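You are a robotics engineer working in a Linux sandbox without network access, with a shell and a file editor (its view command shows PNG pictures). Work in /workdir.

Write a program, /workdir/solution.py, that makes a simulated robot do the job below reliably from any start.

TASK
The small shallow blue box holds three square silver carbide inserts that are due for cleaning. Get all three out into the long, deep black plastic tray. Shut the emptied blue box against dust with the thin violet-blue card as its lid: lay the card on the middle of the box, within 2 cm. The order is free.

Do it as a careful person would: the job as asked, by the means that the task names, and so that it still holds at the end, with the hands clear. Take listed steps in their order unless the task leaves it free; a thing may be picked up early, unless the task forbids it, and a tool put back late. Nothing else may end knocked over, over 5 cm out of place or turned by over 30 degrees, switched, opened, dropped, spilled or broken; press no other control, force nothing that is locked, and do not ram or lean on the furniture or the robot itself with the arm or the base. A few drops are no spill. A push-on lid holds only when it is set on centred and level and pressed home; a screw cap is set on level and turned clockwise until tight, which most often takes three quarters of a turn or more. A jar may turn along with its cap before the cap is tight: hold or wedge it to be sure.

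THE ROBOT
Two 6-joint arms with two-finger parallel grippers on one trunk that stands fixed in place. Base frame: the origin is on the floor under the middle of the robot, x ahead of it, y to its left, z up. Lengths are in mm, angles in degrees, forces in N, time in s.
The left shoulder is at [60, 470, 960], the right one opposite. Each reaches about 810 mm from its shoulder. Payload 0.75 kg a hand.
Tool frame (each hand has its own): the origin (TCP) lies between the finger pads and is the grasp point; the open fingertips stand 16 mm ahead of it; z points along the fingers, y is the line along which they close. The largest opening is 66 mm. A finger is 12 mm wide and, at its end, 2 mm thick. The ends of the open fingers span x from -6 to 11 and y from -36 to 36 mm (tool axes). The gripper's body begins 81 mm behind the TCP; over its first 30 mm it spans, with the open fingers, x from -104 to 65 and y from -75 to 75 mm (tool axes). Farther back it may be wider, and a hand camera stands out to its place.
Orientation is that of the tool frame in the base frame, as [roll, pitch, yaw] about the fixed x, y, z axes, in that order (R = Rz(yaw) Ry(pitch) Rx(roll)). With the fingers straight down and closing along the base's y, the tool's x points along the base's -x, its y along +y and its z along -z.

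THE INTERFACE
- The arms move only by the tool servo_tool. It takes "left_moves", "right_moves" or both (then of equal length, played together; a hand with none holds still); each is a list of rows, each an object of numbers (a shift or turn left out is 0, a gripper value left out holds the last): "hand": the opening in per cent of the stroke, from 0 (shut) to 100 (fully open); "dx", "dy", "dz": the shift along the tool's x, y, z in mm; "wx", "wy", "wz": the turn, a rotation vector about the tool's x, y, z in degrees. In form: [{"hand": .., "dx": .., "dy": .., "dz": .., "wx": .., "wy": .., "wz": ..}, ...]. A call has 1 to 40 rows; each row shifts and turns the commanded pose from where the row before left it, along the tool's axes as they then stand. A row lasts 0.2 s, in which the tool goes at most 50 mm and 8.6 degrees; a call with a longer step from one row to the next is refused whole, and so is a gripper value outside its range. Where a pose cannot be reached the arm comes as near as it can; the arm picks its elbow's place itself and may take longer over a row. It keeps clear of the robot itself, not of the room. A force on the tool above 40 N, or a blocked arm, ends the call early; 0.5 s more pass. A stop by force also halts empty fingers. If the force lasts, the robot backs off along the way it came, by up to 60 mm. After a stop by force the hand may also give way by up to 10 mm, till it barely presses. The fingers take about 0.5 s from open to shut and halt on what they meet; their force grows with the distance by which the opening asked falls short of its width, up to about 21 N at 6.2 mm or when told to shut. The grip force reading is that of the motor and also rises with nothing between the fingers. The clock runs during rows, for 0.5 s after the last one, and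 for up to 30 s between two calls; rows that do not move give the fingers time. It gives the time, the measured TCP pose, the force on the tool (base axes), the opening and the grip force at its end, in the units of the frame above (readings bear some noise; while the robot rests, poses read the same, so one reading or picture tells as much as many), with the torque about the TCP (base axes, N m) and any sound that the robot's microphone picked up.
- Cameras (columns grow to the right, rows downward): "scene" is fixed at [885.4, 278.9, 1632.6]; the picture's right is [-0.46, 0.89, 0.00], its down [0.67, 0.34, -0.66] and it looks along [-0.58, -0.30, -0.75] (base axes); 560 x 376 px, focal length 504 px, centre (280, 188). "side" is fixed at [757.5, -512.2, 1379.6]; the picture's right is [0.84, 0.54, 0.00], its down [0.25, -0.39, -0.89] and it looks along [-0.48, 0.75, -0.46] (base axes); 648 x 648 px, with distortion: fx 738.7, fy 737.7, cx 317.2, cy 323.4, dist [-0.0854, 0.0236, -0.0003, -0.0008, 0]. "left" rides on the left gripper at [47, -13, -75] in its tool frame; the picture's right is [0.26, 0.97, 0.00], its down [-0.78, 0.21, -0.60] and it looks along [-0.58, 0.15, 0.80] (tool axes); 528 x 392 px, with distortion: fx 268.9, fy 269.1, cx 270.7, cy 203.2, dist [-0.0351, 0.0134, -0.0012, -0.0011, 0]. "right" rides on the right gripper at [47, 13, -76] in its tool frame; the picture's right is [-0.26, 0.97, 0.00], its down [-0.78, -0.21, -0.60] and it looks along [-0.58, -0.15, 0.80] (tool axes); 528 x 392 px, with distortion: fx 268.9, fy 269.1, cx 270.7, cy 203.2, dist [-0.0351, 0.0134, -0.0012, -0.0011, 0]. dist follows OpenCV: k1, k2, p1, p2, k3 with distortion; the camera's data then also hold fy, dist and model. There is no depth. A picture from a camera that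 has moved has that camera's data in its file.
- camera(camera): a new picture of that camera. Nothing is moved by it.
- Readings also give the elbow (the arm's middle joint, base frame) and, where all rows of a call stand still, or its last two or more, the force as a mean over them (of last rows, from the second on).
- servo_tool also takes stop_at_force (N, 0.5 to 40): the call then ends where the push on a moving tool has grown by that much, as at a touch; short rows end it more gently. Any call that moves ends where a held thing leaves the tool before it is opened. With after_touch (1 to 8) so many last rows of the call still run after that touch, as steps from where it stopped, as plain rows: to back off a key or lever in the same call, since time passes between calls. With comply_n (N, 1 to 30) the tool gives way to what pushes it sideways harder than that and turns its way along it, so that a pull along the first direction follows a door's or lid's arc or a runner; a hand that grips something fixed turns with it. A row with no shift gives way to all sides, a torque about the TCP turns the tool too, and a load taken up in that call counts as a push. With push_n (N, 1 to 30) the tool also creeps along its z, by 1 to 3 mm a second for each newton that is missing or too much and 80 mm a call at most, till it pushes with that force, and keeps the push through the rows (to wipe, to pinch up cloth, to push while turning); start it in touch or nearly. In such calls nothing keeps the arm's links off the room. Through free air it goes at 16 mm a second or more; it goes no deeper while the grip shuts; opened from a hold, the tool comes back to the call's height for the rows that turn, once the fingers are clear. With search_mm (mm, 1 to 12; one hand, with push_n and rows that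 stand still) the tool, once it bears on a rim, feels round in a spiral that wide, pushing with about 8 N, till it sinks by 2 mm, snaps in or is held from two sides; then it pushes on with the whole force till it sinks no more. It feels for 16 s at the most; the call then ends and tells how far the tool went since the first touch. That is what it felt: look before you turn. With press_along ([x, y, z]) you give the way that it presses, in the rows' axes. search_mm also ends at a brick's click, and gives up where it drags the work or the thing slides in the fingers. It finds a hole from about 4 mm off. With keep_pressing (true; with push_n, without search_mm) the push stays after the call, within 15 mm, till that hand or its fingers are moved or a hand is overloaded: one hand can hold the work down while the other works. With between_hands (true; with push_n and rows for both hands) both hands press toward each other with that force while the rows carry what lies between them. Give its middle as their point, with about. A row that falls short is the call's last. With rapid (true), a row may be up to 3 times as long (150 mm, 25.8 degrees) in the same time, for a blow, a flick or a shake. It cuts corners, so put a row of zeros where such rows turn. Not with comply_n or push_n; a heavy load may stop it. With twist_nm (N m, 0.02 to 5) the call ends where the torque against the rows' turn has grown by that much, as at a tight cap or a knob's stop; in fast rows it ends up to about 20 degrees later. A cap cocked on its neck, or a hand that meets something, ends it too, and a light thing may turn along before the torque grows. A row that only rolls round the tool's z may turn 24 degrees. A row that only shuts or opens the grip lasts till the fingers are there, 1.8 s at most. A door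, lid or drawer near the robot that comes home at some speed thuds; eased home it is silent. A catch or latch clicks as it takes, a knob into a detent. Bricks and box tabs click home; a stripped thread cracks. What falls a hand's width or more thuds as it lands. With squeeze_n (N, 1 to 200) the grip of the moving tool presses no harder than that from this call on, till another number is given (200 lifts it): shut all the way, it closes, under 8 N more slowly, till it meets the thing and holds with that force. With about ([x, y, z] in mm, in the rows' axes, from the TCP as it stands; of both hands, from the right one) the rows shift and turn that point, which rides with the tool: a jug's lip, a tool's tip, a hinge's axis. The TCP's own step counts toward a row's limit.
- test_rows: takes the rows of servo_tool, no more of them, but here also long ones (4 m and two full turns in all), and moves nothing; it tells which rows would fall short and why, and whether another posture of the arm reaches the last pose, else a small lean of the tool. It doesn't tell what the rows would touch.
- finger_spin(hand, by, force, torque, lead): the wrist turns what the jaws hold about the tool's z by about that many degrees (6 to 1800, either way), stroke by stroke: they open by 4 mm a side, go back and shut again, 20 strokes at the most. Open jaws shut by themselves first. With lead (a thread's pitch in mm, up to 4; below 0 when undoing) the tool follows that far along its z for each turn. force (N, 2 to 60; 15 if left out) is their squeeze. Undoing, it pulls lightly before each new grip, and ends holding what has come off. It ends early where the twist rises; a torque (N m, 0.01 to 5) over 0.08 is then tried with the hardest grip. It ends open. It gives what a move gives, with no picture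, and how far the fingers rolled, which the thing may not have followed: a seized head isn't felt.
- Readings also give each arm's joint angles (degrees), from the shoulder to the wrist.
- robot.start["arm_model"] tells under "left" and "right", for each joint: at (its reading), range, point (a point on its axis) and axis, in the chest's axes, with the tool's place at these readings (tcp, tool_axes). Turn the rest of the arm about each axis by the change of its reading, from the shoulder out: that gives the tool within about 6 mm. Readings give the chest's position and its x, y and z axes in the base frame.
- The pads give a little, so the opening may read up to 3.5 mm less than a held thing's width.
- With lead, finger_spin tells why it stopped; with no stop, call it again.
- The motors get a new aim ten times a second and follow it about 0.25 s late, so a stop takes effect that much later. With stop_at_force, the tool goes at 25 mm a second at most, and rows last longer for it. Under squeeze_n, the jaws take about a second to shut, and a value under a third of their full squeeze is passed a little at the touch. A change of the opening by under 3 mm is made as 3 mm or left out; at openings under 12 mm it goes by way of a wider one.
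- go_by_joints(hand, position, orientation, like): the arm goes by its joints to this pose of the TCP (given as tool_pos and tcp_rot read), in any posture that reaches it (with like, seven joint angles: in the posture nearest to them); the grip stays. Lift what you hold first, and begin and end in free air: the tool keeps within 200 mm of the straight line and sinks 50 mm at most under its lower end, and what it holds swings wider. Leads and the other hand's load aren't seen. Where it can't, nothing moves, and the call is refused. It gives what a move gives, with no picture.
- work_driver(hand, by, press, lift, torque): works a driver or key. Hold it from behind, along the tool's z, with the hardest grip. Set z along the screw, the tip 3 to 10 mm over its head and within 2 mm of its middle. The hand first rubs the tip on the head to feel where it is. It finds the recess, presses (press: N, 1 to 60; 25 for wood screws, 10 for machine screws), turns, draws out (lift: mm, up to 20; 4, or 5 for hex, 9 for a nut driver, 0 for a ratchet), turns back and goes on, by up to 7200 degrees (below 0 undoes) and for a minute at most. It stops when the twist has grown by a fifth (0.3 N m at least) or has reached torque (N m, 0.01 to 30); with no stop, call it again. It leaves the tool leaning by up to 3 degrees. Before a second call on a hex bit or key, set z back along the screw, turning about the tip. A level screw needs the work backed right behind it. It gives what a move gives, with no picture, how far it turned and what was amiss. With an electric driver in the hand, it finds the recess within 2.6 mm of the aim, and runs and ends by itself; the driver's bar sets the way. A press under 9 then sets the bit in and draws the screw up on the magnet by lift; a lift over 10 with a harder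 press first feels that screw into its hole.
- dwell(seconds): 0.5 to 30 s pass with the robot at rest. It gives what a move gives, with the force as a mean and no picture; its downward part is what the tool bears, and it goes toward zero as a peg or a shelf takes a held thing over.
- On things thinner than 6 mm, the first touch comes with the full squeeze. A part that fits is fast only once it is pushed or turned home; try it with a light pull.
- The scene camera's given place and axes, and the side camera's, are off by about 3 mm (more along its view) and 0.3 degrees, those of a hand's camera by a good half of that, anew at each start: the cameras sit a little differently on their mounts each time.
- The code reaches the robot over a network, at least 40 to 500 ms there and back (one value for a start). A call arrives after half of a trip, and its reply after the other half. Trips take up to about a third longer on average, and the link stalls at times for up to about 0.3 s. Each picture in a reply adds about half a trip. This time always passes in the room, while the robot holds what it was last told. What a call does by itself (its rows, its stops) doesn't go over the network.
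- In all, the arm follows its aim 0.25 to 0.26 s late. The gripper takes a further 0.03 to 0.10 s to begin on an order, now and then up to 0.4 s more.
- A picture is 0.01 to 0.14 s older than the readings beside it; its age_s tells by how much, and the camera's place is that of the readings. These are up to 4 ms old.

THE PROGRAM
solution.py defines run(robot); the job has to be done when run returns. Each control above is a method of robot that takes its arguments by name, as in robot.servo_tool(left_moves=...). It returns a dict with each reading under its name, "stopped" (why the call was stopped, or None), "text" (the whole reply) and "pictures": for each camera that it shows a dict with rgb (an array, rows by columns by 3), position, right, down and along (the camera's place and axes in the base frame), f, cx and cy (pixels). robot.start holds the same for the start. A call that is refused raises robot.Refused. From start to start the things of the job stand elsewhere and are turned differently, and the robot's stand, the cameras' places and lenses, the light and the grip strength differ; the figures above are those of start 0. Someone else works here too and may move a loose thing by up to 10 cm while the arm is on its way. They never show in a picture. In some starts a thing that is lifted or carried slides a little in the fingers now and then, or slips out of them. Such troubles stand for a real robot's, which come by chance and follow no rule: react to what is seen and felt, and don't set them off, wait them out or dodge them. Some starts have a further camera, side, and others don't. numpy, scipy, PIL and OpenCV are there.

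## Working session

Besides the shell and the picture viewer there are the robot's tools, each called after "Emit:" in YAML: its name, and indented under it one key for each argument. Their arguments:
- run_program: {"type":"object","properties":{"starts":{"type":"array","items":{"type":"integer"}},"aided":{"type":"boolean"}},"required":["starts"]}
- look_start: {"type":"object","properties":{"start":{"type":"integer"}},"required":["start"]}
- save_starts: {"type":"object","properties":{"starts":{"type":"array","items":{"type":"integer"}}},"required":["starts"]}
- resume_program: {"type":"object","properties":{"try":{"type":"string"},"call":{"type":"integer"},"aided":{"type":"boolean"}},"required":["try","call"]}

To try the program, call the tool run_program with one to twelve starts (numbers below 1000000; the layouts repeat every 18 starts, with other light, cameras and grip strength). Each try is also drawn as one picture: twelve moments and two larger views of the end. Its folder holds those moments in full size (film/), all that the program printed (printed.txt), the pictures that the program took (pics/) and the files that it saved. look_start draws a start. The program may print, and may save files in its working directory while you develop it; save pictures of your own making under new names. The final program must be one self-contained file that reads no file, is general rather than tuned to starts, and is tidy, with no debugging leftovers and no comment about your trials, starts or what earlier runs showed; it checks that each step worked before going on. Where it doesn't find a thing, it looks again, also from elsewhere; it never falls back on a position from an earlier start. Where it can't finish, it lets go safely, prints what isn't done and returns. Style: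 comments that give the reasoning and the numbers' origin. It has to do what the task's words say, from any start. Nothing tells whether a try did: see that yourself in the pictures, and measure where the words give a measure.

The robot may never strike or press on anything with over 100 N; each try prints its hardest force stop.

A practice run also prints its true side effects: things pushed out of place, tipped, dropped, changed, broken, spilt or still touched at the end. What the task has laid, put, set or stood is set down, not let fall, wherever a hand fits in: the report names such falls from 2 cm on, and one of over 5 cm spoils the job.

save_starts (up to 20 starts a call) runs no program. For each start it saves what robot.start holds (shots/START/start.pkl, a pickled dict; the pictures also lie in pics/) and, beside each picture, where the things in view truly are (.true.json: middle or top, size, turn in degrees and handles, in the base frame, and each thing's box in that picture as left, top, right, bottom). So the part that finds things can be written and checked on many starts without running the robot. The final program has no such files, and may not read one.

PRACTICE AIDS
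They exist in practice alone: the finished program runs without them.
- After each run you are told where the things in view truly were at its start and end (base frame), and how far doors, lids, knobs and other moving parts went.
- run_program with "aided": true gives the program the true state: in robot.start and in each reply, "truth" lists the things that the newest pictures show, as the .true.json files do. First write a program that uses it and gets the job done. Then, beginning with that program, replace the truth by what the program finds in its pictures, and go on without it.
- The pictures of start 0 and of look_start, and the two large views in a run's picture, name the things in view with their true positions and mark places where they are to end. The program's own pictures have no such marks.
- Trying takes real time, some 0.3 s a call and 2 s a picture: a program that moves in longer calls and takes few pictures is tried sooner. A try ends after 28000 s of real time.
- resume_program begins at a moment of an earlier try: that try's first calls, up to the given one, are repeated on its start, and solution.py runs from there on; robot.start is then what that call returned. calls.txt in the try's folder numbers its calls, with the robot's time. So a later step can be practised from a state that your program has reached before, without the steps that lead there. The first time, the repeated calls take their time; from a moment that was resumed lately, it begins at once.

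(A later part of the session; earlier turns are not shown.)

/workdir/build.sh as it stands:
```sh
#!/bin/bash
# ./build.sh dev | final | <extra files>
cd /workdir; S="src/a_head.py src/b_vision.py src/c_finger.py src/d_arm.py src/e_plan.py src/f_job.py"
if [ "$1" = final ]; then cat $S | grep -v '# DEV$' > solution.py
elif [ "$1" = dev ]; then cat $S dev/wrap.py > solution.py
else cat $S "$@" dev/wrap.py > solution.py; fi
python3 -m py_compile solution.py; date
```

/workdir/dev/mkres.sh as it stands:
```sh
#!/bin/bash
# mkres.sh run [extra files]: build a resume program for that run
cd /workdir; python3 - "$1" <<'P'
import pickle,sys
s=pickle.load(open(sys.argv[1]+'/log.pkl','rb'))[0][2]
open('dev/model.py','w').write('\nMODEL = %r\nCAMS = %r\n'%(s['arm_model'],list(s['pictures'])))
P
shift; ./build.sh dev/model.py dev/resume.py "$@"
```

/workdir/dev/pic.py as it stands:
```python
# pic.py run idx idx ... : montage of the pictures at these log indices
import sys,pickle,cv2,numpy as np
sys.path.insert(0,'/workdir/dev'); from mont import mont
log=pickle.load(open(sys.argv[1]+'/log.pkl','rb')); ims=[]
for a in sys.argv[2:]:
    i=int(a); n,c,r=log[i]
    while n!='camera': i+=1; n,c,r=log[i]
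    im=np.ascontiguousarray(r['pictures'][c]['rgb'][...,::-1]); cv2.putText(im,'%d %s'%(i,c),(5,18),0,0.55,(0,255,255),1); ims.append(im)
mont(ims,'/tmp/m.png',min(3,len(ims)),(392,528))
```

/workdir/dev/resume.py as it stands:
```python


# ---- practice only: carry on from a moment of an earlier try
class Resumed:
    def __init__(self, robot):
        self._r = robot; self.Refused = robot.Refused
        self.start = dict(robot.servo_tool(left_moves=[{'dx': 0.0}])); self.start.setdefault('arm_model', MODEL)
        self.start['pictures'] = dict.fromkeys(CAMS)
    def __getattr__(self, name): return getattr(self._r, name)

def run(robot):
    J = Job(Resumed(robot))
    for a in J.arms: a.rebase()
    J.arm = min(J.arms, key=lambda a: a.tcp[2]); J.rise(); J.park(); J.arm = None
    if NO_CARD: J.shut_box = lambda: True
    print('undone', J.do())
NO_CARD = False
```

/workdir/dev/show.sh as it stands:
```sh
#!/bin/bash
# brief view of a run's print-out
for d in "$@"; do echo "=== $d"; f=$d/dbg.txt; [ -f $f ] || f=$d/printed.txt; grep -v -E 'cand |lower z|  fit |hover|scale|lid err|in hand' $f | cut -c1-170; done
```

View /tmp/m.png

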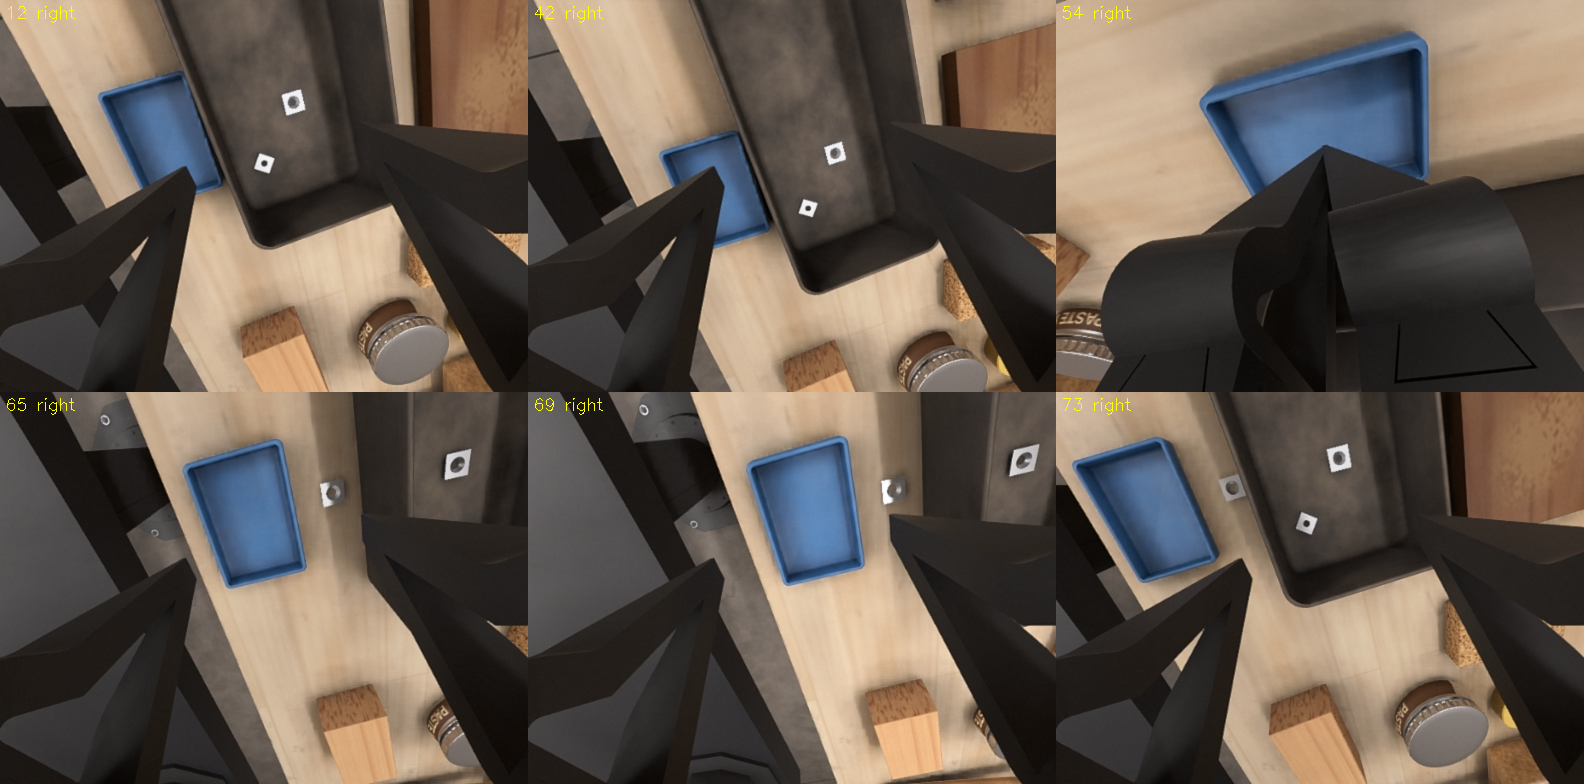

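```bash
cd /workdir; dev/show.sh runs/042_start211 | cut -c1-150 | sed -n '/\[111\]/,$p' | grep -v -E 'tray tray|in tray'; dev/show.sh runs/042_start208 | cut -c1-150 | sed -n '/\[10[0-9]\]/,/\[12[0-9]\]/p'; dev/show.sh runs/042_start202 | cut -c1-150 | sed -n '/\[7[0-9]\]/,/\[11[0-9]\]/p' | grep -v -E 'tray tray|in tray'; dev/mkres.sh runs/042_start204
```

```text
[111]    STOPPED 111 stopped in row 6 (left hand): the held thing left the tool; the commanded pose is now the measured one
[112] Trying again: a move didn't finish: stopped in row 6 (left hand): the held thing left the tool; the commanded pose is now the measured one
[120] draw insert at (371.0, -3.0, 885.9), turned 60.0 [ 26.4 -14.1   4. ] hold(op 56.5769 turn 30 lean 20 roll 0 shift [  2.9 -32.3] up 2.4 cost 17.2
[134] draw insert at (367.0, -9.5, 886.0), turned 43.1 FLIPPED [ 26.7 -12.8   4. ] hold(op 58.0053 turn 210 lean -10 roll 0 shift [-1.4 30. ] up 2.4 c
[151] take insert at (371.9, -7.7, 886.2), turned 47.1 FLIPPED hold(op 23 turn 90 lean -10 roll 3 shift [0.6 0. ] up 0 cost 7.5 short 2.3 box)
[165]   down: off [ 0.5 -0.8 -1. ] tilt [-0.1  0.4  0. ]
[166]   grip 13.8 [374.2 -10.8 888.2]
[168]    STOPPED 168 stopped in row 4 (left hand): the held thing left the tool; the commanded pose is now the measured one
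[169] Trying again: a move didn't finish: stopped in row 4 (left hand): the held thing left the tool; the commanded pose is now the measured one
[177] take insert at (370.6, 42.8, 886.1), turned 20.7 hold(op 20 turn 270 lean -5 roll 3 shift [3.3 0. ] up 0 cost 5.5 short 0.4 box)
[187]   down: off [-1.7  0.  -0.5] tilt [0.2 0.3 0. ]
[188]   grip 14.0 [368.7  39.9 886.5]
[190] drop hold(op 22 turn 0 lean 10 roll 14 shift [  0.  -11.2] up 0 cost 4.6 short 0.0 None) [516.3  39.2 885.7]
[217] card plan (hold(op 64 turn 0 lean 10 roll 0 shift [1. 0.] up 0 cost 0.5 short 0.0 None), hold(op 61 turn 0 lean 10 roll 0 shift [1. 0.] up 0 cos
[217] take card at (399.0, 180.7, 879.9), turned -92.1 hold(op 64 turn 0 lean 10 roll 0 shift [1. 0.] up 0 cost 0.5 short 0.0 None)
[232]   down: off [-0.2 -0.6 -1.3] tilt [0.3 0.9 0. ]
[233]   grip 53.6 [402.9 179.5 882.5]
[234] route [array([387.7,  97.9, 913.1]), array([374.5,  12.9, 913.1])] hold(op 61 turn 0 lean 10 roll 0 shift [1. 0.] up 0 cost 0.4 short 0.0 None)
[239]     box below box at (372.3, 19.9, 882.1), turned -82.3 0.1
[259]     at box card at (368.6, 14.7, 898.9), turned -80.1 0.93/0.85 [ 1.2 -0.2  0. ]
[259] lid card at (368.6, 14.7, 898.9), turned -80.1 box at (366.3, 15.9, 882.1), turned -80.8 0.02
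[260] The inserts lie in the tray and the card lies on the box.
[101]     relocated tray at (500.4, -20.6, 879.3), turned -91.5 0.81
[101]     in tray [insert at (523.9, -49.8, 883.3), turned -2.1] 2
[109]    STOPPED 109 stopped in row 3 (right hand): the held thing left the tool; the commanded pose is now the measured one
[110] Trying again: a move didn't finish: stopped in row 3 (right hand): the held thing left the tool; the commanded pose is now the measured one
[111]    STOPPED 111 stopped in row 3 (right hand): the held thing left the tool; the commanded pose is now the measured one
[112] Trying again: a move didn't finish: stopped in row 3 (right hand): the held thing left the tool; the commanded pose is now the measured one
[120]     tray tray at (507.9, -17.7, 879.2), turned -91.5 0.97 wrong 0.12
[79] take insert at (350.1, 47.9, 881.8), turned -1.7 hold(op 23 turn 180 lean 0 roll 0 shift [0. 0.] up 0 cost 0.9 short 0.0 None)
[95]   down: off [ 0.4 -0.  -0.5] tilt [ 0.8 -0.1  0. ]
[96]   grip 0.0 [350.8  49.3 882.7]
[96] Trying again: the insert isn't in the fingers
[105] take insert at (335.6, 21.0, 881.9), turned 3.8 hold(op 23 turn 180 lean -5 roll 0 shift [-0.7  0. ] up 0 cost 0.9 short 0.0 None)
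[116]   down: off [0.8 0.4 0.1] tilt [0.4 0.3 0. ]
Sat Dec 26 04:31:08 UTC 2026
```

Emit:
resume_program:
  try: "042_start204"
  call: 114

```text
start 204: the program ran to its end; ended at 474 s after 160 calls; force stops 0; side effects: none; picture: runs/044_start204/film.png
truly, at the start (base frame, mm): carbide insert middle [390.0, -44.0, 885.0], turned -90.0 degrees; green wet grinder trough middle [510.0, -20.0, 914.0], turned 0.0 degrees; carbide insert middle [395.0, -5.0, 885.0], turned -90.0 degrees; carbide insert middle [390.0, -20.0, 885.0], turned -90.0 degrees; diamond hone card middle [515.0, 173.0, 882.0], turned -90.0 degrees; insert tray middle [390.0, -20.0, 888.0], turned -90.0 degrees; beech blank middle [424.0, -280.0, 900.0], turned -85.0 degrees; wax tin lid middle [554.0, -300.0, 916.0], turned -90.0 degrees; polishing block middle [634.0, 90.0, 896.0], turned -5.0 degrees; wax tin middle [554.0, -300.0, 899.0], turned -90.0 degrees; worn carbide insert middle [629.0, 420.0, 954.0], turned -108.0 degrees; sanding block middle [634.0, -200.0, 895.0], turned -5.0 degrees
truly, at the end (base frame, mm): green wet grinder trough middle [498.0, -19.0, 914.0], turned -2.0 degrees; carbide insert middle [503.0, -65.0, 885.0], turned -2.0 degrees; carbide insert middle [511.0, -27.0, 885.0], turned 86.0 degrees; diamond hone card middle [376.0, -26.0, 898.0], turned -93.0 degrees; insert tray middle [376.0, -25.0, 888.0], turned -92.0 degrees; beech blank middle [424.0, -280.0, 900.0], turned -85.0 degrees; wax tin lid middle [554.0, -300.0, 916.0], turned -90.0 degrees; wax tin middle [554.0, -300.0, 899.0], turned -90.0 degrees; worn carbide insert middle [629.0, 420.0, 954.0], turned -108.0 degrees; helical cutterhead middle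 [629.0, 430.0, 923.0], turned -90.0 degrees; wooden mallet middle [544.0, -460.0, 910.0], turned 2.0 degrees; cutterhead cradle middle [629.0, 420.0, 903.0], turned -90.0 degrees
[160] undone []
```

```bash
cd /workdir; dev/show.sh runs/044_start204 | cut -c1-150 | grep -v -E 'tray tray|in tray'; grep -E '^\[(9[0-9]|10[0-5]|8[0-9]|79)\]' runs/042_start202/dbg.txt | grep -v lower | cut -c1-150;  grep -E '^\[(10[2-9]|11[0-9])\]' runs/042_start208/dbg.txt | cut -c1-150; python3 dev/pic.py runs/042_start202 79 85 90 95 100 
```

```text
=== runs/044_start204
[6] survey tray at (496.8, -14.4, 880.0), turned -93.0 0.85
[6] survey box at (392.0, -18.0, 880.0), turned -88.5 0.8
[6] survey card at (514.8, 172.8, 880.0), turned -90.0 0.68
[26] slide insert at (430.6, -60.5, 877.5), turned 23.4 [-28. -80.   0.] hold(op 0 turn 135 lean -25 roll 0 shift [-3.6  0. ] up 2.4 cost 6.7 short 2.
[56] take insert at (402.7, -141.9, 878.5), turned 47.3 hold(op 23 turn 180 lean -10 roll 0 shift [-1.4  0. ] up 0 cost 1.7 short 0.0 None)
[70]   down: off [ 0.1 -0.2 -1.2] tilt [-0.6  0.4  0. ]
[71]   grip 14.3 [ 408.8 -140.9  880.6]
[73] drop hold(op 22 turn 0 lean -20 roll 7 shift [10. -8.] up 0 cost 3.6 short 0.0 None) [510.9 -35.1 881.5]
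[104] card plan (hold(op 64 turn 0 lean 15 roll 0 shift [1.5 0. ] up 0 cost 0.9 short 0.0 None), hold(op 61 turn 0 lean 15 roll 0 shift [1.5 0. ] up 0
[104] slide box at (387.5, -25.0, 879.7), turned -90.9 [-12.1   0.1   0. ] hold(op 0 turn 0 lean 15 roll 0 shift [2.1 0. ] up 4 cost 0.9 short 0.0 Non
[122] card plan (hold(op 64 turn 0 lean 15 roll 0 shift [1.5 0. ] up 0 cost 0.9 short 0.0 None), hold(op 61 turn 0 lean 15 roll 0 shift [1.5 0. ] up 0
[122] take card at (514.5, 172.5, 878.2), turned -88.3 hold(op 64 turn 0 lean 15 roll 0 shift [1.5 0. ] up 0 cost 0.9 short 0.0 None)
[131]   down: off [-1.1  0.5 -1.5] tilt [-0.2  0.3  0. ]
[132]   STALL 59.9 [513.3 171.3 879.7]
[133]   grip 53.5 [513.  171.  879.9]
[134] route [array([371. , 149.6, 910. ]), array([378.5, -28.5, 910. ])] hold(op 61 turn 0 lean 15 roll 0 shift [1.5 0. ] up 0 cost 1.0 short 0.0 None
[139]     box below box at (380.5, -23.0, 879.0), turned -83.7 0.09
[159]     at box card at (376.3, -30.8, 896.7), turned -91.6 0.91/0.84 [2.4 1.8 0. ]
[159] lid card at (376.3, -30.8, 896.7), turned -91.6 box at (378.5, -27.0, 879.0), turned -90.7 0.01
[160] undone []
[79]     fit box at (344.2, 32.6, 877.8), turned -91.6 0.94/1.00 [-2.7  1.4 -0. ]
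[79]         scale 1.02
[79]       cand insert at (350.2, 47.6, 881.8), turned 0.0 53 -> [350.1  47.9 881.8] -2 1.0
[79] take insert at (350.1, 47.9, 881.8), turned -1.7 hold(op 23 turn 180 lean 0 roll 0 shift [0. 0.] up 0 cost 0.9 short 0.0 None)
[84]     fit box at (343.4, 33.2, 878.2), turned -92.0 0.80/0.99 [-2.2  1.  -0. ]
[84]         scale 1.02
[84]       cand insert at (332.9, 23.0, 882.2), turned 0.0 63 -> [332.7  22.8 882.2] 3 1.0
[84]   hover 30 err [ 1.3 -1.9 -0.8]
[90]     fit box at (343.5, 33.1, 878.0), turned -92.3 0.68/0.97 [-1.9  0.8 -0. ]
[90]         scale 1.02
[90]       cand insert at (333.0, 22.9, 882.0), turned 0.0 61 -> [332.6  22.7 882. ] 3 1.0
[90]   hover 7 err [-0.2 -1.   1.7]
[95]     fit box at (344.0, 33.0, 878.1), turned -92.3 0.63/0.97 [-1.8  0.7 -0. ]
[95]         scale 1.02
[95]       cand insert at (333.5, 22.8, 882.1), turned 0.0 59 -> [333.1  22.6 882.1] 3 1.0
[95]   down: off [ 0.4 -0.  -0.5] tilt [ 0.8 -0.1  0. ]
[96]   grip 0.0 [350.8  49.3 882.7]
[96] Trying again: the insert isn't in the fingers
[101]     fit box at (345.9, 32.3, 877.5), turned -90.6 0.92/1.00 [-2.1  0.8 -0. ]
[103]     tray tray at (457.8, 132.3, 877.5), turned -95.0 0.88 wrong 0.03
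[103]         scale 1.02
[103]       cand insert at (448.8, 67.8, 881.5), turned 0.0 79 -> [448.8  67.8 881.5] -4 1.0
[103]         scale 1.02
[103]       cand insert at (451.1, 98.6, 881.5), turned 80.0 74 -> [450.9  98.9 881.5] 85 1.0
[103]     in tray [insert at (448.8, 67.8, 881.5), turned -4.1, insert at (450.9, 98.9, 881.5), turned 85.3] 2
[105]     fit box at (345.8, 31.6, 877.9), turned -90.8 0.95/1.00 [-2.3  0.9 -0. ]
[105]         scale 1.02
[105]       cand insert at (335.3, 21.1, 881.9), turned 0.0 48 -> [335.6  21.  881.9] 4 1.0
[105] take insert at (335.6, 21.0, 881.9), turned 3.8 hold(op 23 turn 180 lean -5 roll 0 shift [-0.7  0. ] up 0 cost 0.9 short 0.0 None)
[105]       lower z-floor 4.9 [512.3 -16.1] lag 1.06 0.63
[106]       lower z-floor 3.4 [511.9 -15.8] lag 0.81 0.64
[107]       lower z-floor 2.7 [512.3 -15.9] lag 0.82 0.83
[108]       lower z-floor 0.2 [511.1 -16.5] lag 1.00 0.85
[109]    STOPPED 109 stopped in row 3 (right hand): the held thing left the tool; the commanded pose is now the measured one
[110] Trying again: a move didn't finish: stopped in row 3 (right hand): the held thing left the tool; the commanded pose is now the measured one
[111]    STOPPED 111 stopped in row 3 (right hand): the held thing left the tool; the commanded pose is now the measured one
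[112] Trying again: a move didn't finish: stopped in row 3 (right hand): the held thing left the tool; the commanded pose is now the measured one
[118]     fit box at (386.5, -25.7, 879.2), turned -90.9 0.92/1.00 [0.5 0.4 0. ]
```

View /tmp/m.png

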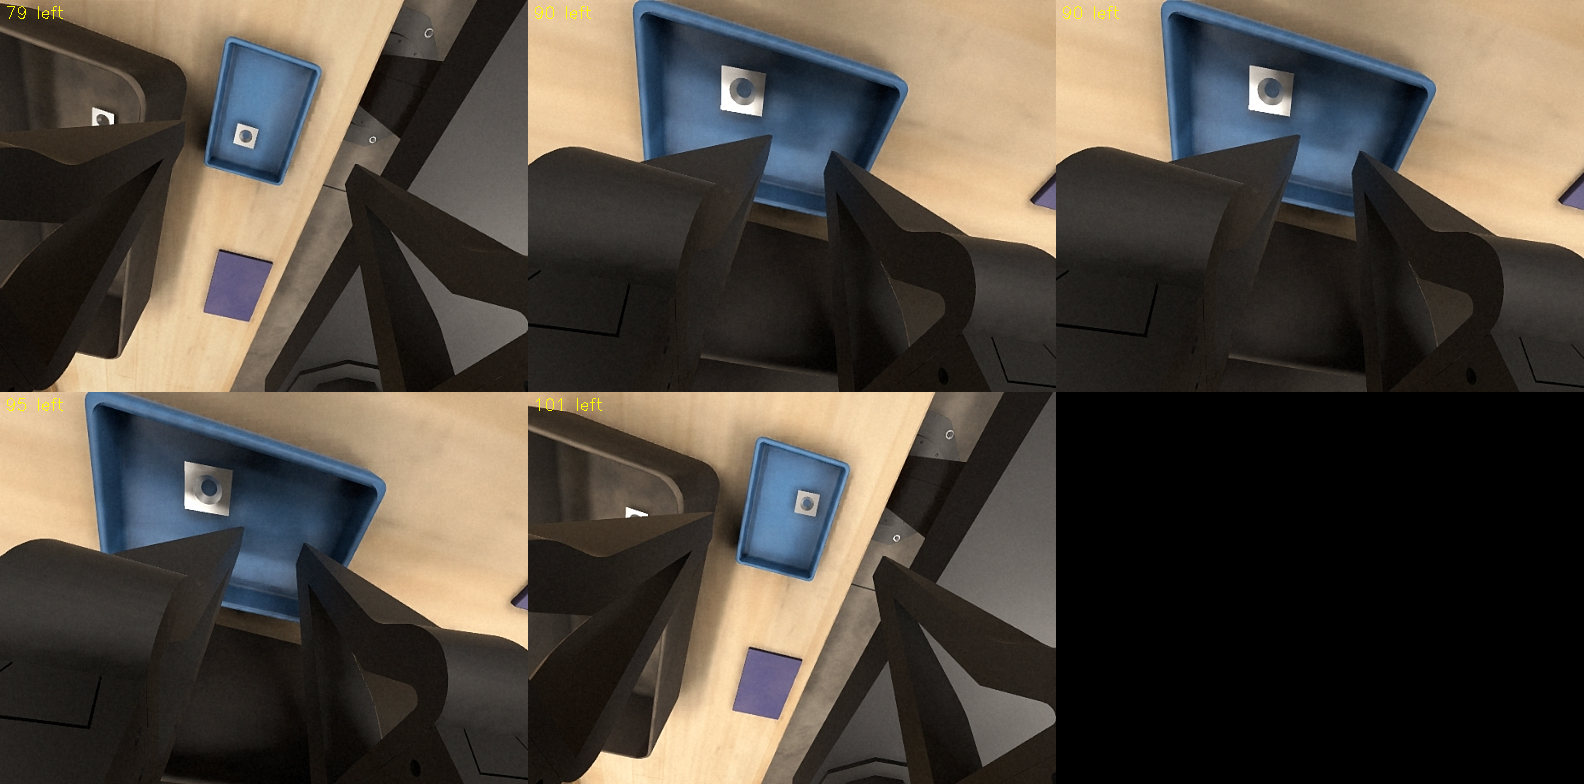

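```bash
cd /workdir; ./build.sh dev
```

```text
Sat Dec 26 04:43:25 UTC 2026
```

Emit:
run_program:
  starts: [212,213,214,215,217,218,219,221,222,223,225,226]

```text
start 212: the program ran to its end; ended at 218 s after 143 calls; force stops 0; side effects: none; picture: runs/045_start212/film.png
truly, at the start (base frame, mm): carbide insert middle [340.0, 6.0, 885.0], turned -90.0 degrees; green wet grinder trough middle [461.0, 58.0, 914.0], turned -2.0 degrees; carbide insert middle [345.0, 45.0, 885.0], turned -90.0 degrees; carbide insert middle [340.0, 30.0, 885.0], turned -90.0 degrees; diamond hone card middle [303.0, 252.0, 882.0], turned -90.0 degrees; insert tray middle [340.0, 30.0, 888.0], turned -90.0 degrees; beech blank middle [374.0, -230.0, 900.0], turned -85.0 degrees; wooden mallet middle [494.0, -410.0, 910.0], turned 2.0 degrees; wax tin lid middle [504.0, -250.0, 916.0], turned -90.0 degrees; polishing block middle [584.0, 140.0, 896.0], turned -5.0 degrees; wax tin middle [504.0, -250.0, 899.0], turned -90.0 degrees; worn carbide insert middle [579.0, 470.0, 954.0], turned -108.0 degrees; insert screw middle [579.0, 470.0, 951.0], turned -90.0 degrees; star wrench middle [690.0, 260.0, 889.0], turned -90.0 degrees; helical cutterhead middle [579.0, 480.0, 923.0], turned -90.0 degrees
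truly, at the end (base frame, mm): carbide insert middle [461.0, 111.0, 885.0], turned -93.0 degrees; green wet grinder trough middle [462.0, 58.0, 914.0], turned -3.0 degrees; carbide insert middle [463.0, 144.0, 885.0], turned -3.0 degrees; carbide insert middle [461.0, 75.0, 885.0], turned -92.0 degrees; diamond hone card middle [334.0, 34.0, 898.0], turned -91.0 degrees; insert tray middle [336.0, 33.0, 888.0], turned -90.0 degrees; beech blank middle [374.0, -230.0, 900.0], turned -85.0 degrees; wax tin lid middle [504.0, -250.0, 916.0], turned -90.0 degrees; wax tin middle [504.0, -250.0, 899.0], turned -90.0 degrees; worn carbide insert middle [579.0, 470.0, 954.0], turned -108.0 degrees; insert screw middle [579.0, 470.0, 951.0], turned -90.0 degrees; wooden mallet middle [494.0, -410.0, 910.0], turned 2.0 degrees; helical cutterhead middle [579.0, 480.0, 923.0], turned -90.0 degrees; cutterhead cradle middle [579.0, 470.0, 903.0], turned -90.0 degrees; beeswax puck middle [614.0, -270.0, 891.0], turned -90.0 degrees
[143] The inserts lie in the tray and the card lies on the box.

start 213: the program ran to its end; ended at 255 s after 184 calls; force stops 0; side effects: none; picture: runs/045_start213/film.png
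truly, at the start (base frame, mm): carbide insert middle [390.0, 6.0, 885.0], turned -90.0 degrees; green wet grinder trough middle [510.0, 30.0, 914.0], turned 0.0 degrees; carbide insert middle [395.0, 45.0, 885.0], turned -90.0 degrees; carbide insert middle [390.0, 30.0, 885.0], turned -90.0 degrees; diamond hone card middle [521.0, 232.0, 882.0], turned -90.0 degrees; insert tray middle [390.0, 30.0, 888.0], turned -90.0 degrees; beech blank middle [424.0, -230.0, 900.0], turned -85.0 degrees; wax tin lid middle [554.0, -250.0, 916.0], turned -90.0 degrees; wax tin middle [554.0, -250.0, 899.0], turned -90.0 degrees; polishing block middle [634.0, 140.0, 896.0], turned -5.0 degrees; sanding block middle [634.0, -150.0, 895.0], turned -5.0 degrees
truly, at the end (base frame, mm): carbide insert middle [516.0, 57.0, 885.0], turned -87.0 degrees; green wet grinder trough middle [507.0, 29.0, 914.0], turned 0.0 degrees; carbide insert middle [512.0, -25.0, 885.0], turned -30.0 degrees; carbide insert middle [523.0, 91.0, 885.0], turned 25.0 degrees; diamond hone card middle [390.0, 30.0, 898.0], turned -90.0 degrees; insert tray middle [390.0, 31.0, 888.0], turned -90.0 degrees; beech blank middle [424.0, -230.0, 900.0], turned -85.0 degrees; wax tin lid middle [554.0, -250.0, 916.0], turned -90.0 degrees; wax tin middle [554.0, -250.0, 899.0], turned -90.0 degrees; worn carbide insert middle [629.0, 470.0, 954.0], turned -108.0 degrees; insert screw middle [629.0, 470.0, 951.0], turned -90.0 degrees; wooden mallet middle [544.0, -410.0, 910.0], turned 2.0 degrees; helical cutterhead middle [629.0, 480.0, 923.0], turned -90.0 degrees
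[28] Trying again: a move didn't finish: stopped in row 5 (left hand): the held thing left the tool; the commanded 
[92] Trying again: a move didn't finish: stopped in row 3 (left hand): the held thing left the tool; the commanded 
[112] Trying again: the card is no longer under the hand
[139] Trying again: a move didn't finish: stopped in row 6 (left hand): the held thing left the tool; the commanded 
[184] The inserts lie in the tray and the card lies on the box.

start 214: the program ran to its end; ended at 256 s after 163 calls; force stops 0; side effects: none; picture: runs/045_start214/film.png
truly, at the start (base frame, mm): carbide insert middle [440.0, -44.0, 885.0], turned -90.0 degrees; green wet grinder trough middle [560.0, -20.0, 914.0], turned 0.0 degrees; carbide insert middle [445.0, -5.0, 885.0], turned -90.0 degrees; carbide insert middle [440.0, -20.0, 885.0], turned -90.0 degrees; diamond hone card middle [553.0, 179.0, 882.0], turned -90.0 degrees; insert tray middle [440.0, -20.0, 888.0], turned -90.0 degrees; beech blank middle [474.0, -280.0, 900.0], turned -85.0 degrees
truly, at the end (base frame, mm): carbide insert middle [575.0, -94.0, 885.0], turned -92.0 degrees; green wet grinder trough middle [558.0, -19.0, 914.0], turned 0.0 degrees; carbide insert middle [571.0, -15.0, 885.0], turned -3.0 degrees; carbide insert middle [583.0, -53.0, 885.0], turned -92.0 degrees; diamond hone card middle [438.0, -27.0, 898.0], turned -90.0 degrees; insert tray middle [442.0, -23.0, 888.0], turned -90.0 degrees; beech blank middle [474.0, -280.0, 900.0], turned -85.0 degrees; wax tin lid middle [604.0, -300.0, 916.0], turned -90.0 degrees; wax tin middle [604.0, -300.0, 899.0], turned -90.0 degrees
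[163] The inserts lie in the tray and the card lies on the box.

start 215: the program ran to its end; ended at 272 s after 159 calls; force stops 0; side effects: none; picture: runs/045_start215/film.png
truly, at the start (base frame, mm): carbide insert middle [390.0, -44.0, 885.0], turned -90.0 degrees; green wet grinder trough middle [490.0, -13.0, 914.0], turned -178.0 degrees; carbide insert middle [395.0, -5.0, 885.0], turned -90.0 degrees; carbide insert middle [390.0, -20.0, 885.0], turned -90.0 degrees; diamond hone card middle [515.0, 198.0, 882.0], turned -90.0 degrees; insert tray middle [390.0, -20.0, 888.0], turned -90.0 degrees; beech blank middle [424.0, -280.0, 900.0], turned -85.0 degrees; wax tin lid middle [554.0, -300.0, 916.0], turned -90.0 degrees; polishing block middle [634.0, 90.0, 896.0], turned -5.0 degrees; wax tin middle [554.0, -300.0, 899.0], turned -90.0 degrees; worn carbide insert middle [629.0, 420.0, 954.0], turned -108.0 degrees; sanding block middle [634.0, -200.0, 895.0], turned -5.0 degrees
truly, at the end (base frame, mm): carbide insert middle [498.0, -79.0, 885.0], turned -89.0 degrees; green wet grinder trough middle [487.0, -13.0, 914.0], turned -179.0 degrees; carbide insert middle [499.0, -47.0, 885.0], turned -89.0 degrees; carbide insert middle [504.0, -104.0, 885.0], turned -177.0 degrees; diamond hone card middle [375.0, -24.0, 898.0], turned -90.0 degrees; insert tray middle [374.0, -25.0, 888.0], turned -90.0 degrees; beech blank middle [424.0, -280.0, 900.0], turned -85.0 degrees; wax tin lid middle [554.0, -300.0, 916.0], turned -90.0 degrees; wax tin middle [554.0, -300.0, 899.0], turned -90.0 degrees; worn carbide insert middle [629.0, 420.0, 954.0], turned -108.0 degrees; helical cutterhead middle [629.0,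 430.0, 923.0], turned -90.0 degrees; wooden mallet middle [544.0, -460.0, 910.0], turned 2.0 degrees; cutterhead cradle middle [629.0, 420.0, 903.0], turned -90.0 degrees
[159] The inserts lie in the tray and the card lies on the box.

start 217: the program ran to its end; ended at 303 s after 200 calls; force stops 0; side effects: none; picture: runs/045_start217/film.png
truly, at the start (base frame, mm): carbide insert middle [340.0, 6.0, 885.0], turned -90.0 degrees; green wet grinder trough middle [460.0, 30.0, 914.0], turned 0.0 degrees; carbide insert middle [345.0, 45.0, 885.0], turned -90.0 degrees; carbide insert middle [340.0, 30.0, 885.0], turned -90.0 degrees; diamond hone card middle [415.0, 254.0, 882.0], turned -90.0 degrees; insert tray middle [340.0, 30.0, 888.0], turned -90.0 degrees; beech blank middle [374.0, -230.0, 900.0], turned -85.0 degrees; polishing block middle [584.0, 140.0, 896.0], turned -5.0 degrees; wooden mallet middle [494.0, -410.0, 910.0], turned 2.0 degrees; wax tin lid middle [504.0, -250.0, 916.0], turned -90.0 degrees; wax tin middle [504.0, -250.0, 899.0], turned -90.0 degrees; star wrench middle [690.0, 260.0, 889.0], turned -90.0 degrees; walnut panel middle [609.0, 10.0, 889.0], turned -90.0 degrees; helical cutterhead middle [579.0, 480.0, 923.0], turned -90.0 degrees
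truly, at the end (base frame, mm): green wet grinder trough middle [457.0, 30.0, 914.0], turned 0.0 degrees; carbide insert middle [450.0, 89.0, 885.0], turned 174.0 degrees; carbide insert middle [475.0, 31.0, 885.0], turned -139.0 degrees; diamond hone card middle [343.0, 30.0, 898.0], turned -91.0 degrees; insert tray middle [342.0, 27.0, 888.0], turned -90.0 degrees; beech blank middle [374.0, -230.0, 900.0], turned -85.0 degrees; wax tin lid middle [504.0, -250.0, 916.0], turned -90.0 degrees; wax tin middle [504.0, -250.0, 899.0], turned -90.0 degrees; helical cutterhead middle [579.0, 480.0, 923.0], turned -90.0 degrees; wooden mallet middle [494.0, -410.0, 910.0], turned 2.0 degrees; cutterhead cradle middle [579.0, 470.0, 903.0], turned -90.0 degrees
[28] Trying again: a move didn't finish: stopped in row 6 (left hand): the held thing left the tool; the commanded 
[53] Trying again: a move didn't finish: stopped in row 6 (left hand): the held thing left the tool; the commanded 
[82] Trying again: a move didn't finish: stopped in row 3 (left hand): the held thing left the tool; the commanded 
[109] Trying again: a move didn't finish: stopped in row 6 (left hand): the held thing left the tool; the commanded 
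[200] The inserts lie in the tray and the card lies on the box.

start 218: the program ran to its end; ended at 225 s after 161 calls; force stops 0; side effects: none; picture: runs/045_start218/film.png
truly, at the start (base frame, mm): carbide insert middle [290.0, -144.0, 885.0], turned -90.0 degrees; green wet grinder trough middle [410.0, -120.0, 914.0], turned 0.0 degrees; carbide insert middle [295.0, -105.0, 885.0], turned -90.0 degrees; carbide insert middle [290.0, -120.0, 885.0], turned -90.0 degrees; diamond hone card middle [249.0, -2.0, 882.0], turned -90.0 degrees; insert tray middle [290.0, -120.0, 888.0], turned -90.0 degrees; beech blank middle [324.0, -380.0, 900.0], turned -85.0 degrees; wax tin lid middle [454.0, -400.0, 916.0], turned -90.0 degrees; wax tin middle [454.0, -400.0, 899.0], turned -90.0 degrees; sanding block middle [534.0, -300.0, 895.0], turned -5.0 degrees; worn carbide insert middle [529.0, 320.0, 954.0], turned -108.0 degrees; insert screw middle [529.0, 320.0, 951.0], turned -90.0 degrees; helical cutterhead middle [529.0, 330.0, 923.0], turned -90.0 degrees; walnut panel middle [559.0, -140.0, 889.0], turned -90.0 degrees; waterstone middle [524.0, 610.0, 898.0], turned -90.0 degrees; beeswax puck middle [564.0, -420.0, 891.0], turned -90.0 degrees
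truly, at the end (base frame, mm): carbide insert middle [412.0, -140.0, 885.0], turned -91.0 degrees; green wet grinder trough middle [420.0, -120.0, 914.0], turned 0.0 degrees; carbide insert middle [417.0, -177.0, 885.0], turned 180.0 degrees; diamond hone card middle [286.0, -125.0, 898.0], turned -91.0 degrees; insert tray middle [285.0, -121.0, 888.0], turned -90.0 degrees; beech blank middle [324.0, -380.0, 900.0], turned -85.0 degrees; wax tin lid middle [454.0, -400.0, 916.0], turned -90.0 degrees; wax tin middle [454.0, -400.0, 899.0], turned -90.0 degrees; worn carbide insert middle [529.0, 320.0, 954.0], turned -108.0 degrees; insert screw middle [529.0, 320.0, 951.0], turned -90.0 degrees; helical cutterhead middle [529.0, 330.0, 923.0], turned -90.0 degrees; sanding block middle [534.0, -300.0, 895.0], turned -5.0 degrees; cutterhead cradle middle [529.0, 320.0, 903.0], turned -90.0 degrees; wooden mallet middle [444.0, -560.0, 910.0], turned 2.0 degrees; beeswax puck middle [564.0, -420.0, 891.0], turned -90.0 degrees; waterstone middle [524.0, 610.0, 898.0], turned -90.0 degrees
[85] Trying again: the insert isn't in the fingers
[161] The inserts lie in the tray and the card lies on the box.

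start 219: the program ran to its end; ended at 307 s after 160 calls; force stops 0; side effects: none; picture: runs/045_start219/film.png
truly, at the start (base frame, mm): carbide insert middle [390.0, -44.0, 885.0], turned -90.0 degrees; green wet grinder trough middle [518.0, -24.0, 914.0], turned 179.0 degrees; carbide insert middle [395.0, -5.0, 885.0], turned -90.0 degrees; carbide insert middle [390.0, -20.0, 885.0], turned -90.0 degrees; diamond hone card middle [455.0, 177.0, 882.0], turned -90.0 degrees; insert tray middle [390.0, -20.0, 888.0], turned -90.0 degrees; beech blank middle [424.0, -280.0, 900.0], turned -85.0 degrees; wax tin lid middle [554.0, -300.0, 916.0], turned -90.0 degrees; wax tin middle [554.0, -300.0, 899.0], turned -90.0 degrees; polishing block middle [634.0, 90.0, 896.0], turned -5.0 degrees; sanding block middle [634.0, -200.0, 895.0], turned -5.0 degrees
truly, at the end (base frame, mm): carbide insert middle [519.0, -95.0, 885.0], turned 87.0 degrees; green wet grinder trough middle [513.0, -24.0, 914.0], turned 178.0 degrees; carbide insert middle [515.0, -18.0, 885.0], turned 89.0 degrees; carbide insert middle [532.0, -58.0, 885.0], turned 88.0 degrees; diamond hone card middle [381.0, -22.0, 898.0], turned -90.0 degrees; insert tray middle [381.0, -20.0, 888.0], turned -90.0 degrees; beech blank middle [424.0, -280.0, 900.0], turned -85.0 degrees; wax tin lid middle [554.0, -300.0, 916.0], turned -90.0 degrees; wax tin middle [554.0, -300.0, 899.0], turned -90.0 degrees; worn carbide insert middle [629.0, 420.0, 954.0], turned -108.0 degrees; helical cutterhead middle [629.0, 430.0, 923.0], turned -90.0 degrees; wooden mallet middle [544.0, -460.0, 910.0], turned 2.0 degrees; cutterhead cradle middle [629.0, 420.0, 903.0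], turned -90.0 degrees
[160] The inserts lie in the tray and the card lies on the box.

start 221: the program ran to its end; ended at 707 s after 393 calls; force stops 0; side effects: none; picture: runs/045_start221/film.png
truly, at the start (base frame, mm): carbide insert middle [440.0, 6.0, 885.0], turned -90.0 degrees; green wet grinder trough middle [562.0, 111.0, 914.0], turned -176.0 degrees; carbide insert middle [445.0, 45.0, 885.0], turned -90.0 degrees; carbide insert middle [440.0, 30.0, 885.0], turned -90.0 degrees; diamond hone card middle [457.0, 178.0, 882.0], turned -90.0 degrees; insert tray middle [440.0, 30.0, 888.0], turned -90.0 degrees; beech blank middle [474.0, -230.0, 900.0], turned -85.0 degrees; wax tin lid middle [604.0, -250.0, 916.0], turned -90.0 degrees
truly, at the end (base frame, mm): carbide insert middle [564.0, 154.0, 885.0], turned -84.0 degrees; green wet grinder trough middle [560.0, 110.0, 914.0], turned -176.0 degrees; carbide insert middle [559.0, 188.0, 885.0], turned -85.0 degrees; carbide insert middle [550.0, 141.0, 885.0], turned 144.0 degrees; diamond hone card middle [432.0, 23.0, 898.0], turned -91.0 degrees; insert tray middle [433.0, 23.0, 888.0], turned -90.0 degrees; beech blank middle [474.0, -230.0, 900.0], turned -85.0 degrees; wax tin lid middle [604.0, -250.0, 916.0], turned -90.0 degrees; wax tin middle [604.0, -250.0, 899.0], turned -90.0 degrees
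[25] Trying again: a move didn't finish: stopped in row 4 (left hand): the held thing left the tool; the commanded 
[91] Trying again: a move didn't finish: stopped in row 7 (left hand): the held thing left the tool; the commanded 
[155] Trying again: a move didn't finish: stopped in row 9 (left hand): the held thing left the tool; the commanded 
[199] Trying again: a move didn't finish: stopped in row 8 (left hand): the held thing left the tool; the commanded 
[225] Trying again: a move didn't finish: stopped in row 26 (left hand): the held thing left the tool; the commanded
[252] Trying again: a move didn't finish: stopped in row 5 (left hand): the held thing left the tool; the commanded 
[304] Trying again: a move didn't finish: stopped in row 7 (left hand): the held thing left the tool; the commanded 
[329] Trying again: a move didn't finish: stopped in row 35 (left hand): the held thing left the tool; the commanded
[393] The inserts lie in the tray and the card lies on the box.

start 222: the program ran to its end; ended at 549 s after 358 calls; force stops 0; side effects: none; picture: runs/045_start222/film.png
truly, at the start (base frame, mm): carbide insert middle [390.0, -44.0, 885.0], turned -90.0 degrees; green wet grinder trough middle [510.0, -20.0, 914.0], turned 0.0 degrees; carbide insert middle [395.0, -5.0, 885.0], turned -90.0 degrees; carbide insert middle [390.0, -20.0, 885.0], turned -90.0 degrees; diamond hone card middle [515.0, 173.0, 882.0], turned -90.0 degrees; insert tray middle [390.0, -20.0, 888.0], turned -90.0 degrees; beech blank middle [424.0, -280.0, 900.0], turned -85.0 degrees; wax tin lid middle [554.0, -300.0, 916.0], turned -90.0 degrees; wax tin middle [554.0, -300.0, 899.0], turned -90.0 degrees; sanding block middle [634.0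, -200.0, 895.0], turned -5.0 degrees; polishing block middle [634.0, 90.0, 896.0], turned -5.0 degrees
truly, at the end (base frame, mm): carbide insert middle [516.0, -99.0, 885.0], turned -90.0 degrees; green wet grinder trough middle [509.0, -20.0, 914.0], turned 0.0 degrees; carbide insert middle [518.0, -39.0, 885.0], turned -91.0 degrees; diamond hone card middle [388.0, -24.0, 898.0], turned -85.0 degrees; insert tray middle [390.0, -24.0, 888.0], turned -85.0 degrees; beech blank middle [424.0, -280.0, 900.0], turned -85.0 degrees; wax tin lid middle [554.0, -300.0, 916.0], turned -90.0 degrees; wax tin middle [554.0, -300.0, 899.0], turned -90.0 degrees; worn carbide insert middle [629.0, 420.0, 954.0], turned -108.0 degrees; helical cutterhead middle [629.0, 430.0, 923.0], turned -90.0 degrees; wooden mallet middle [544.0, -460.0, 910.0], turned 2.0 degrees; cutterhead cradle middle [629.0, 420.0, 903.0], turned -90.0 degrees
[98] Trying again: a move didn't finish: stopped in row 6 (right hand): the held thing left the tool; the commanded
[130] Trying again: the insert isn't in the fingers
[171] Trying again: a move didn't finish: stopped in row 6 (right hand): the held thing left the tool; the commanded
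[213] Trying again: a move didn't finish: stopped in row 4 (right hand): the held thing left the tool; the commanded
[263] Trying again: a move didn't finish: stopped in row 9 (right hand): the held thing left the tool; the commanded
[309] Trying again: a move didn't finish: stopped in row 8 (left hand): the held thing left the tool; the commanded 
[358] The inserts lie in the tray and the card lies on the box.

start 223: the program ran to its end; ended at 248 s after 167 calls; force stops 0; side effects: none; picture: runs/045_start223/film.png
truly, at the start (base frame, mm): carbide insert middle [340.0, -94.0, 885.0], turned -90.0 degrees; green wet grinder trough middle [460.0, -70.0, 914.0], turned 0.0 degrees; carbide insert middle [345.0, -55.0, 885.0], turned -90.0 degrees; carbide insert middle [340.0, -70.0, 885.0], turned -90.0 degrees; diamond hone card middle [369.0, 154.0, 882.0], turned -90.0 degrees; insert tray middle [340.0, -70.0, 888.0], turned -90.0 degrees; beech blank middle [374.0, -330.0, 900.0], turned -85.0 degrees; wax tin lid middle [504.0, -350.0, 916.0], turned -90.0 degrees; polishing block middle [584.0, 40.0, 896.0], turned -5.0 degrees; wax tin middle [504.0, -350.0, 899.0], turned -90.0 degrees; sanding block middle [584.0, -250.0, 895.0], turned -5.0 degrees; walnut panel middle [609.0, -90.0, 889.0], turned -90.0 degrees; worn carbide insert middle [579.0, 370.0, 954.0], turned -108.0 degrees
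truly, at the end (base frame, mm): carbide insert middle [473.0, -94.0, 885.0], turned -92.0 degrees; green wet grinder trough middle [463.0, -7.0, 914.0], turned -1.0 degrees; carbide insert middle [476.0, -16.0, 885.0], turned -2.0 degrees; carbide insert middle [474.0, -54.0, 885.0], turned -93.0 degrees; diamond hone card middle [331.0, -75.0, 898.0], turned -91.0 degrees; insert tray middle [331.0, -75.0, 888.0], turned -90.0 degrees; beech blank middle [374.0, -330.0, 900.0], turned -85.0 degrees; wax tin lid middle [504.0, -350.0, 916.0], turned -90.0 degrees; wax tin middle [504.0, -350.0, 899.0], turned -90.0 degrees; worn carbide insert middle [579.0, 370.0, 954.0], turned -108.0 degrees; helical cutterhead middle [579.0, 380.0, 923.0], turned -90.0 degrees; cutterhead cradle middle [579.0, 370.0, 903.0], turned -90.0 degrees; wooden mallet middle [494.0, -510.0, 910.0], turned 2.0 degrees; sanding block middle [584.0, -250.0, 895.0], turned -5.0 degrees; beeswax puck middle [614.0, -370.0, 891.0], turned -90.0 degrees
[167] The inserts lie in the tray and the card lies on the box.

start 225: the program ran to its end; ended at 262 s after 185 calls; force stops 0; side effects: none; picture: runs/045_start225/film.png
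truly, at the start (base frame, mm): carbide insert middle [390.0, 6.0, 885.0], turned -90.0 degrees; green wet grinder trough middle [510.0, 30.0, 914.0], turned 0.0 degrees; carbide insert middle [395.0, 45.0, 885.0], turned -90.0 degrees; carbide insert middle [390.0, 30.0, 885.0], turned -90.0 degrees; diamond hone card middle [481.0, 255.0, 882.0], turned -90.0 degrees; insert tray middle [390.0, 30.0, 888.0], turned -90.0 degrees; beech blank middle [424.0, -230.0, 900.0], turned -85.0 degrees; wax tin lid middle [554.0, -250.0, 916.0], turned -90.0 degrees; wax tin middle [554.0, -250.0, 899.0], turned -90.0 degrees; polishing block middle [634.0, 140.0, 896.0], turned -5.0 degrees; sanding block middle [634.0, -150.0, 895.0], turned -5.0 degrees
truly, at the end (base frame, mm): carbide insert middle [498.0, 30.0, 885.0], turned -85.0 degrees; green wet grinder trough middle [486.0, -25.0, 914.0], turned 1.0 degrees; carbide insert middle [491.0, 2.0, 885.0], turned -85.0 degrees; carbide insert middle [513.0, 61.0, 885.0], turned -89.0 degrees; diamond hone card middle [370.0, 32.0, 898.0], turned -90.0 degrees; insert tray middle [369.0, 32.0, 888.0], turned -90.0 degrees; beech blank middle [424.0, -230.0, 900.0], turned -85.0 degrees; wax tin lid middle [554.0, -250.0, 916.0], turned -90.0 degrees; wax tin middle [554.0, -250.0, 899.0], turned -90.0 degrees; worn carbide insert middle [629.0, 470.0, 954.0], turned -108.0 degrees; wooden mallet middle [544.0, -410.0, 910.0], turned 2.0 degrees; helical cutterhead middle [629.0, 480.0, 923.0], turned -90.0 degrees
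[185] The inserts lie in the tray and the card lies on the box.

start 226: the program ran to its end; ended at 377 s after 216 calls; force stops 0; side effects: none; picture: runs/045_start226/film.png
truly, at the start (base frame, mm): carbide insert middle [390.0, -44.0, 885.0], turned -90.0 degrees; green wet grinder trough middle [510.0, -20.0, 914.0], turned 0.0 degrees; carbide insert middle [395.0, -5.0, 885.0], turned -90.0 degrees; carbide insert middle [390.0, -20.0, 885.0], turned -90.0 degrees; diamond hone card middle [382.0, 107.0, 882.0], turned -90.0 degrees; insert tray middle [390.0, -20.0, 888.0], turned -90.0 degrees; beech blank middle [424.0, -280.0, 900.0], turned -85.0 degrees; wax tin lid middle [554.0, -300.0, 916.0], turned -90.0 degrees; wax tin middle [554.0, -300.0, 899.0], turned -90.0 degrees; polishing block middle [634.0, 90.0, 896.0], turned -5.0 degrees; sanding block middle [634.0, -200.0, 895.0], turned -5.0 degrees
truly, at the end (base frame, mm): carbide insert middle [509.0, -98.0, 885.0], turned -93.0 degrees; green wet grinder trough middle [504.0, -19.0, 914.0], turned -1.0 degrees; carbide insert middle [515.0, -41.0, 885.0], turned -94.0 degrees; carbide insert middle [524.0, -75.0, 885.0], turned -2.0 degrees; diamond hone card middle [382.0, -16.0, 898.0], turned -90.0 degrees; insert tray middle [384.0, -21.0, 888.0], turned -90.0 degrees; beech blank middle [424.0, -280.0, 900.0], turned -85.0 degrees; wax tin lid middle [554.0, -300.0, 916.0], turned -90.0 degrees; wax tin middle [554.0, -300.0, 899.0], turned -90.0 degrees; worn carbide insert middle [629.0, 420.0, 954.0], turned -108.0 degrees; helical cutterhead middle [629.0, 430.0, 923.0], turned -90.0 degrees; wooden mallet middle [544.0, -460.0, 910.0],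 turned 2.0 degrees
[58] Trying again: a move didn't finish: stopped in row 6 (right hand): the held thing left the tool; the commanded
[216] The inserts lie in the tray and the card lies on the box.
```

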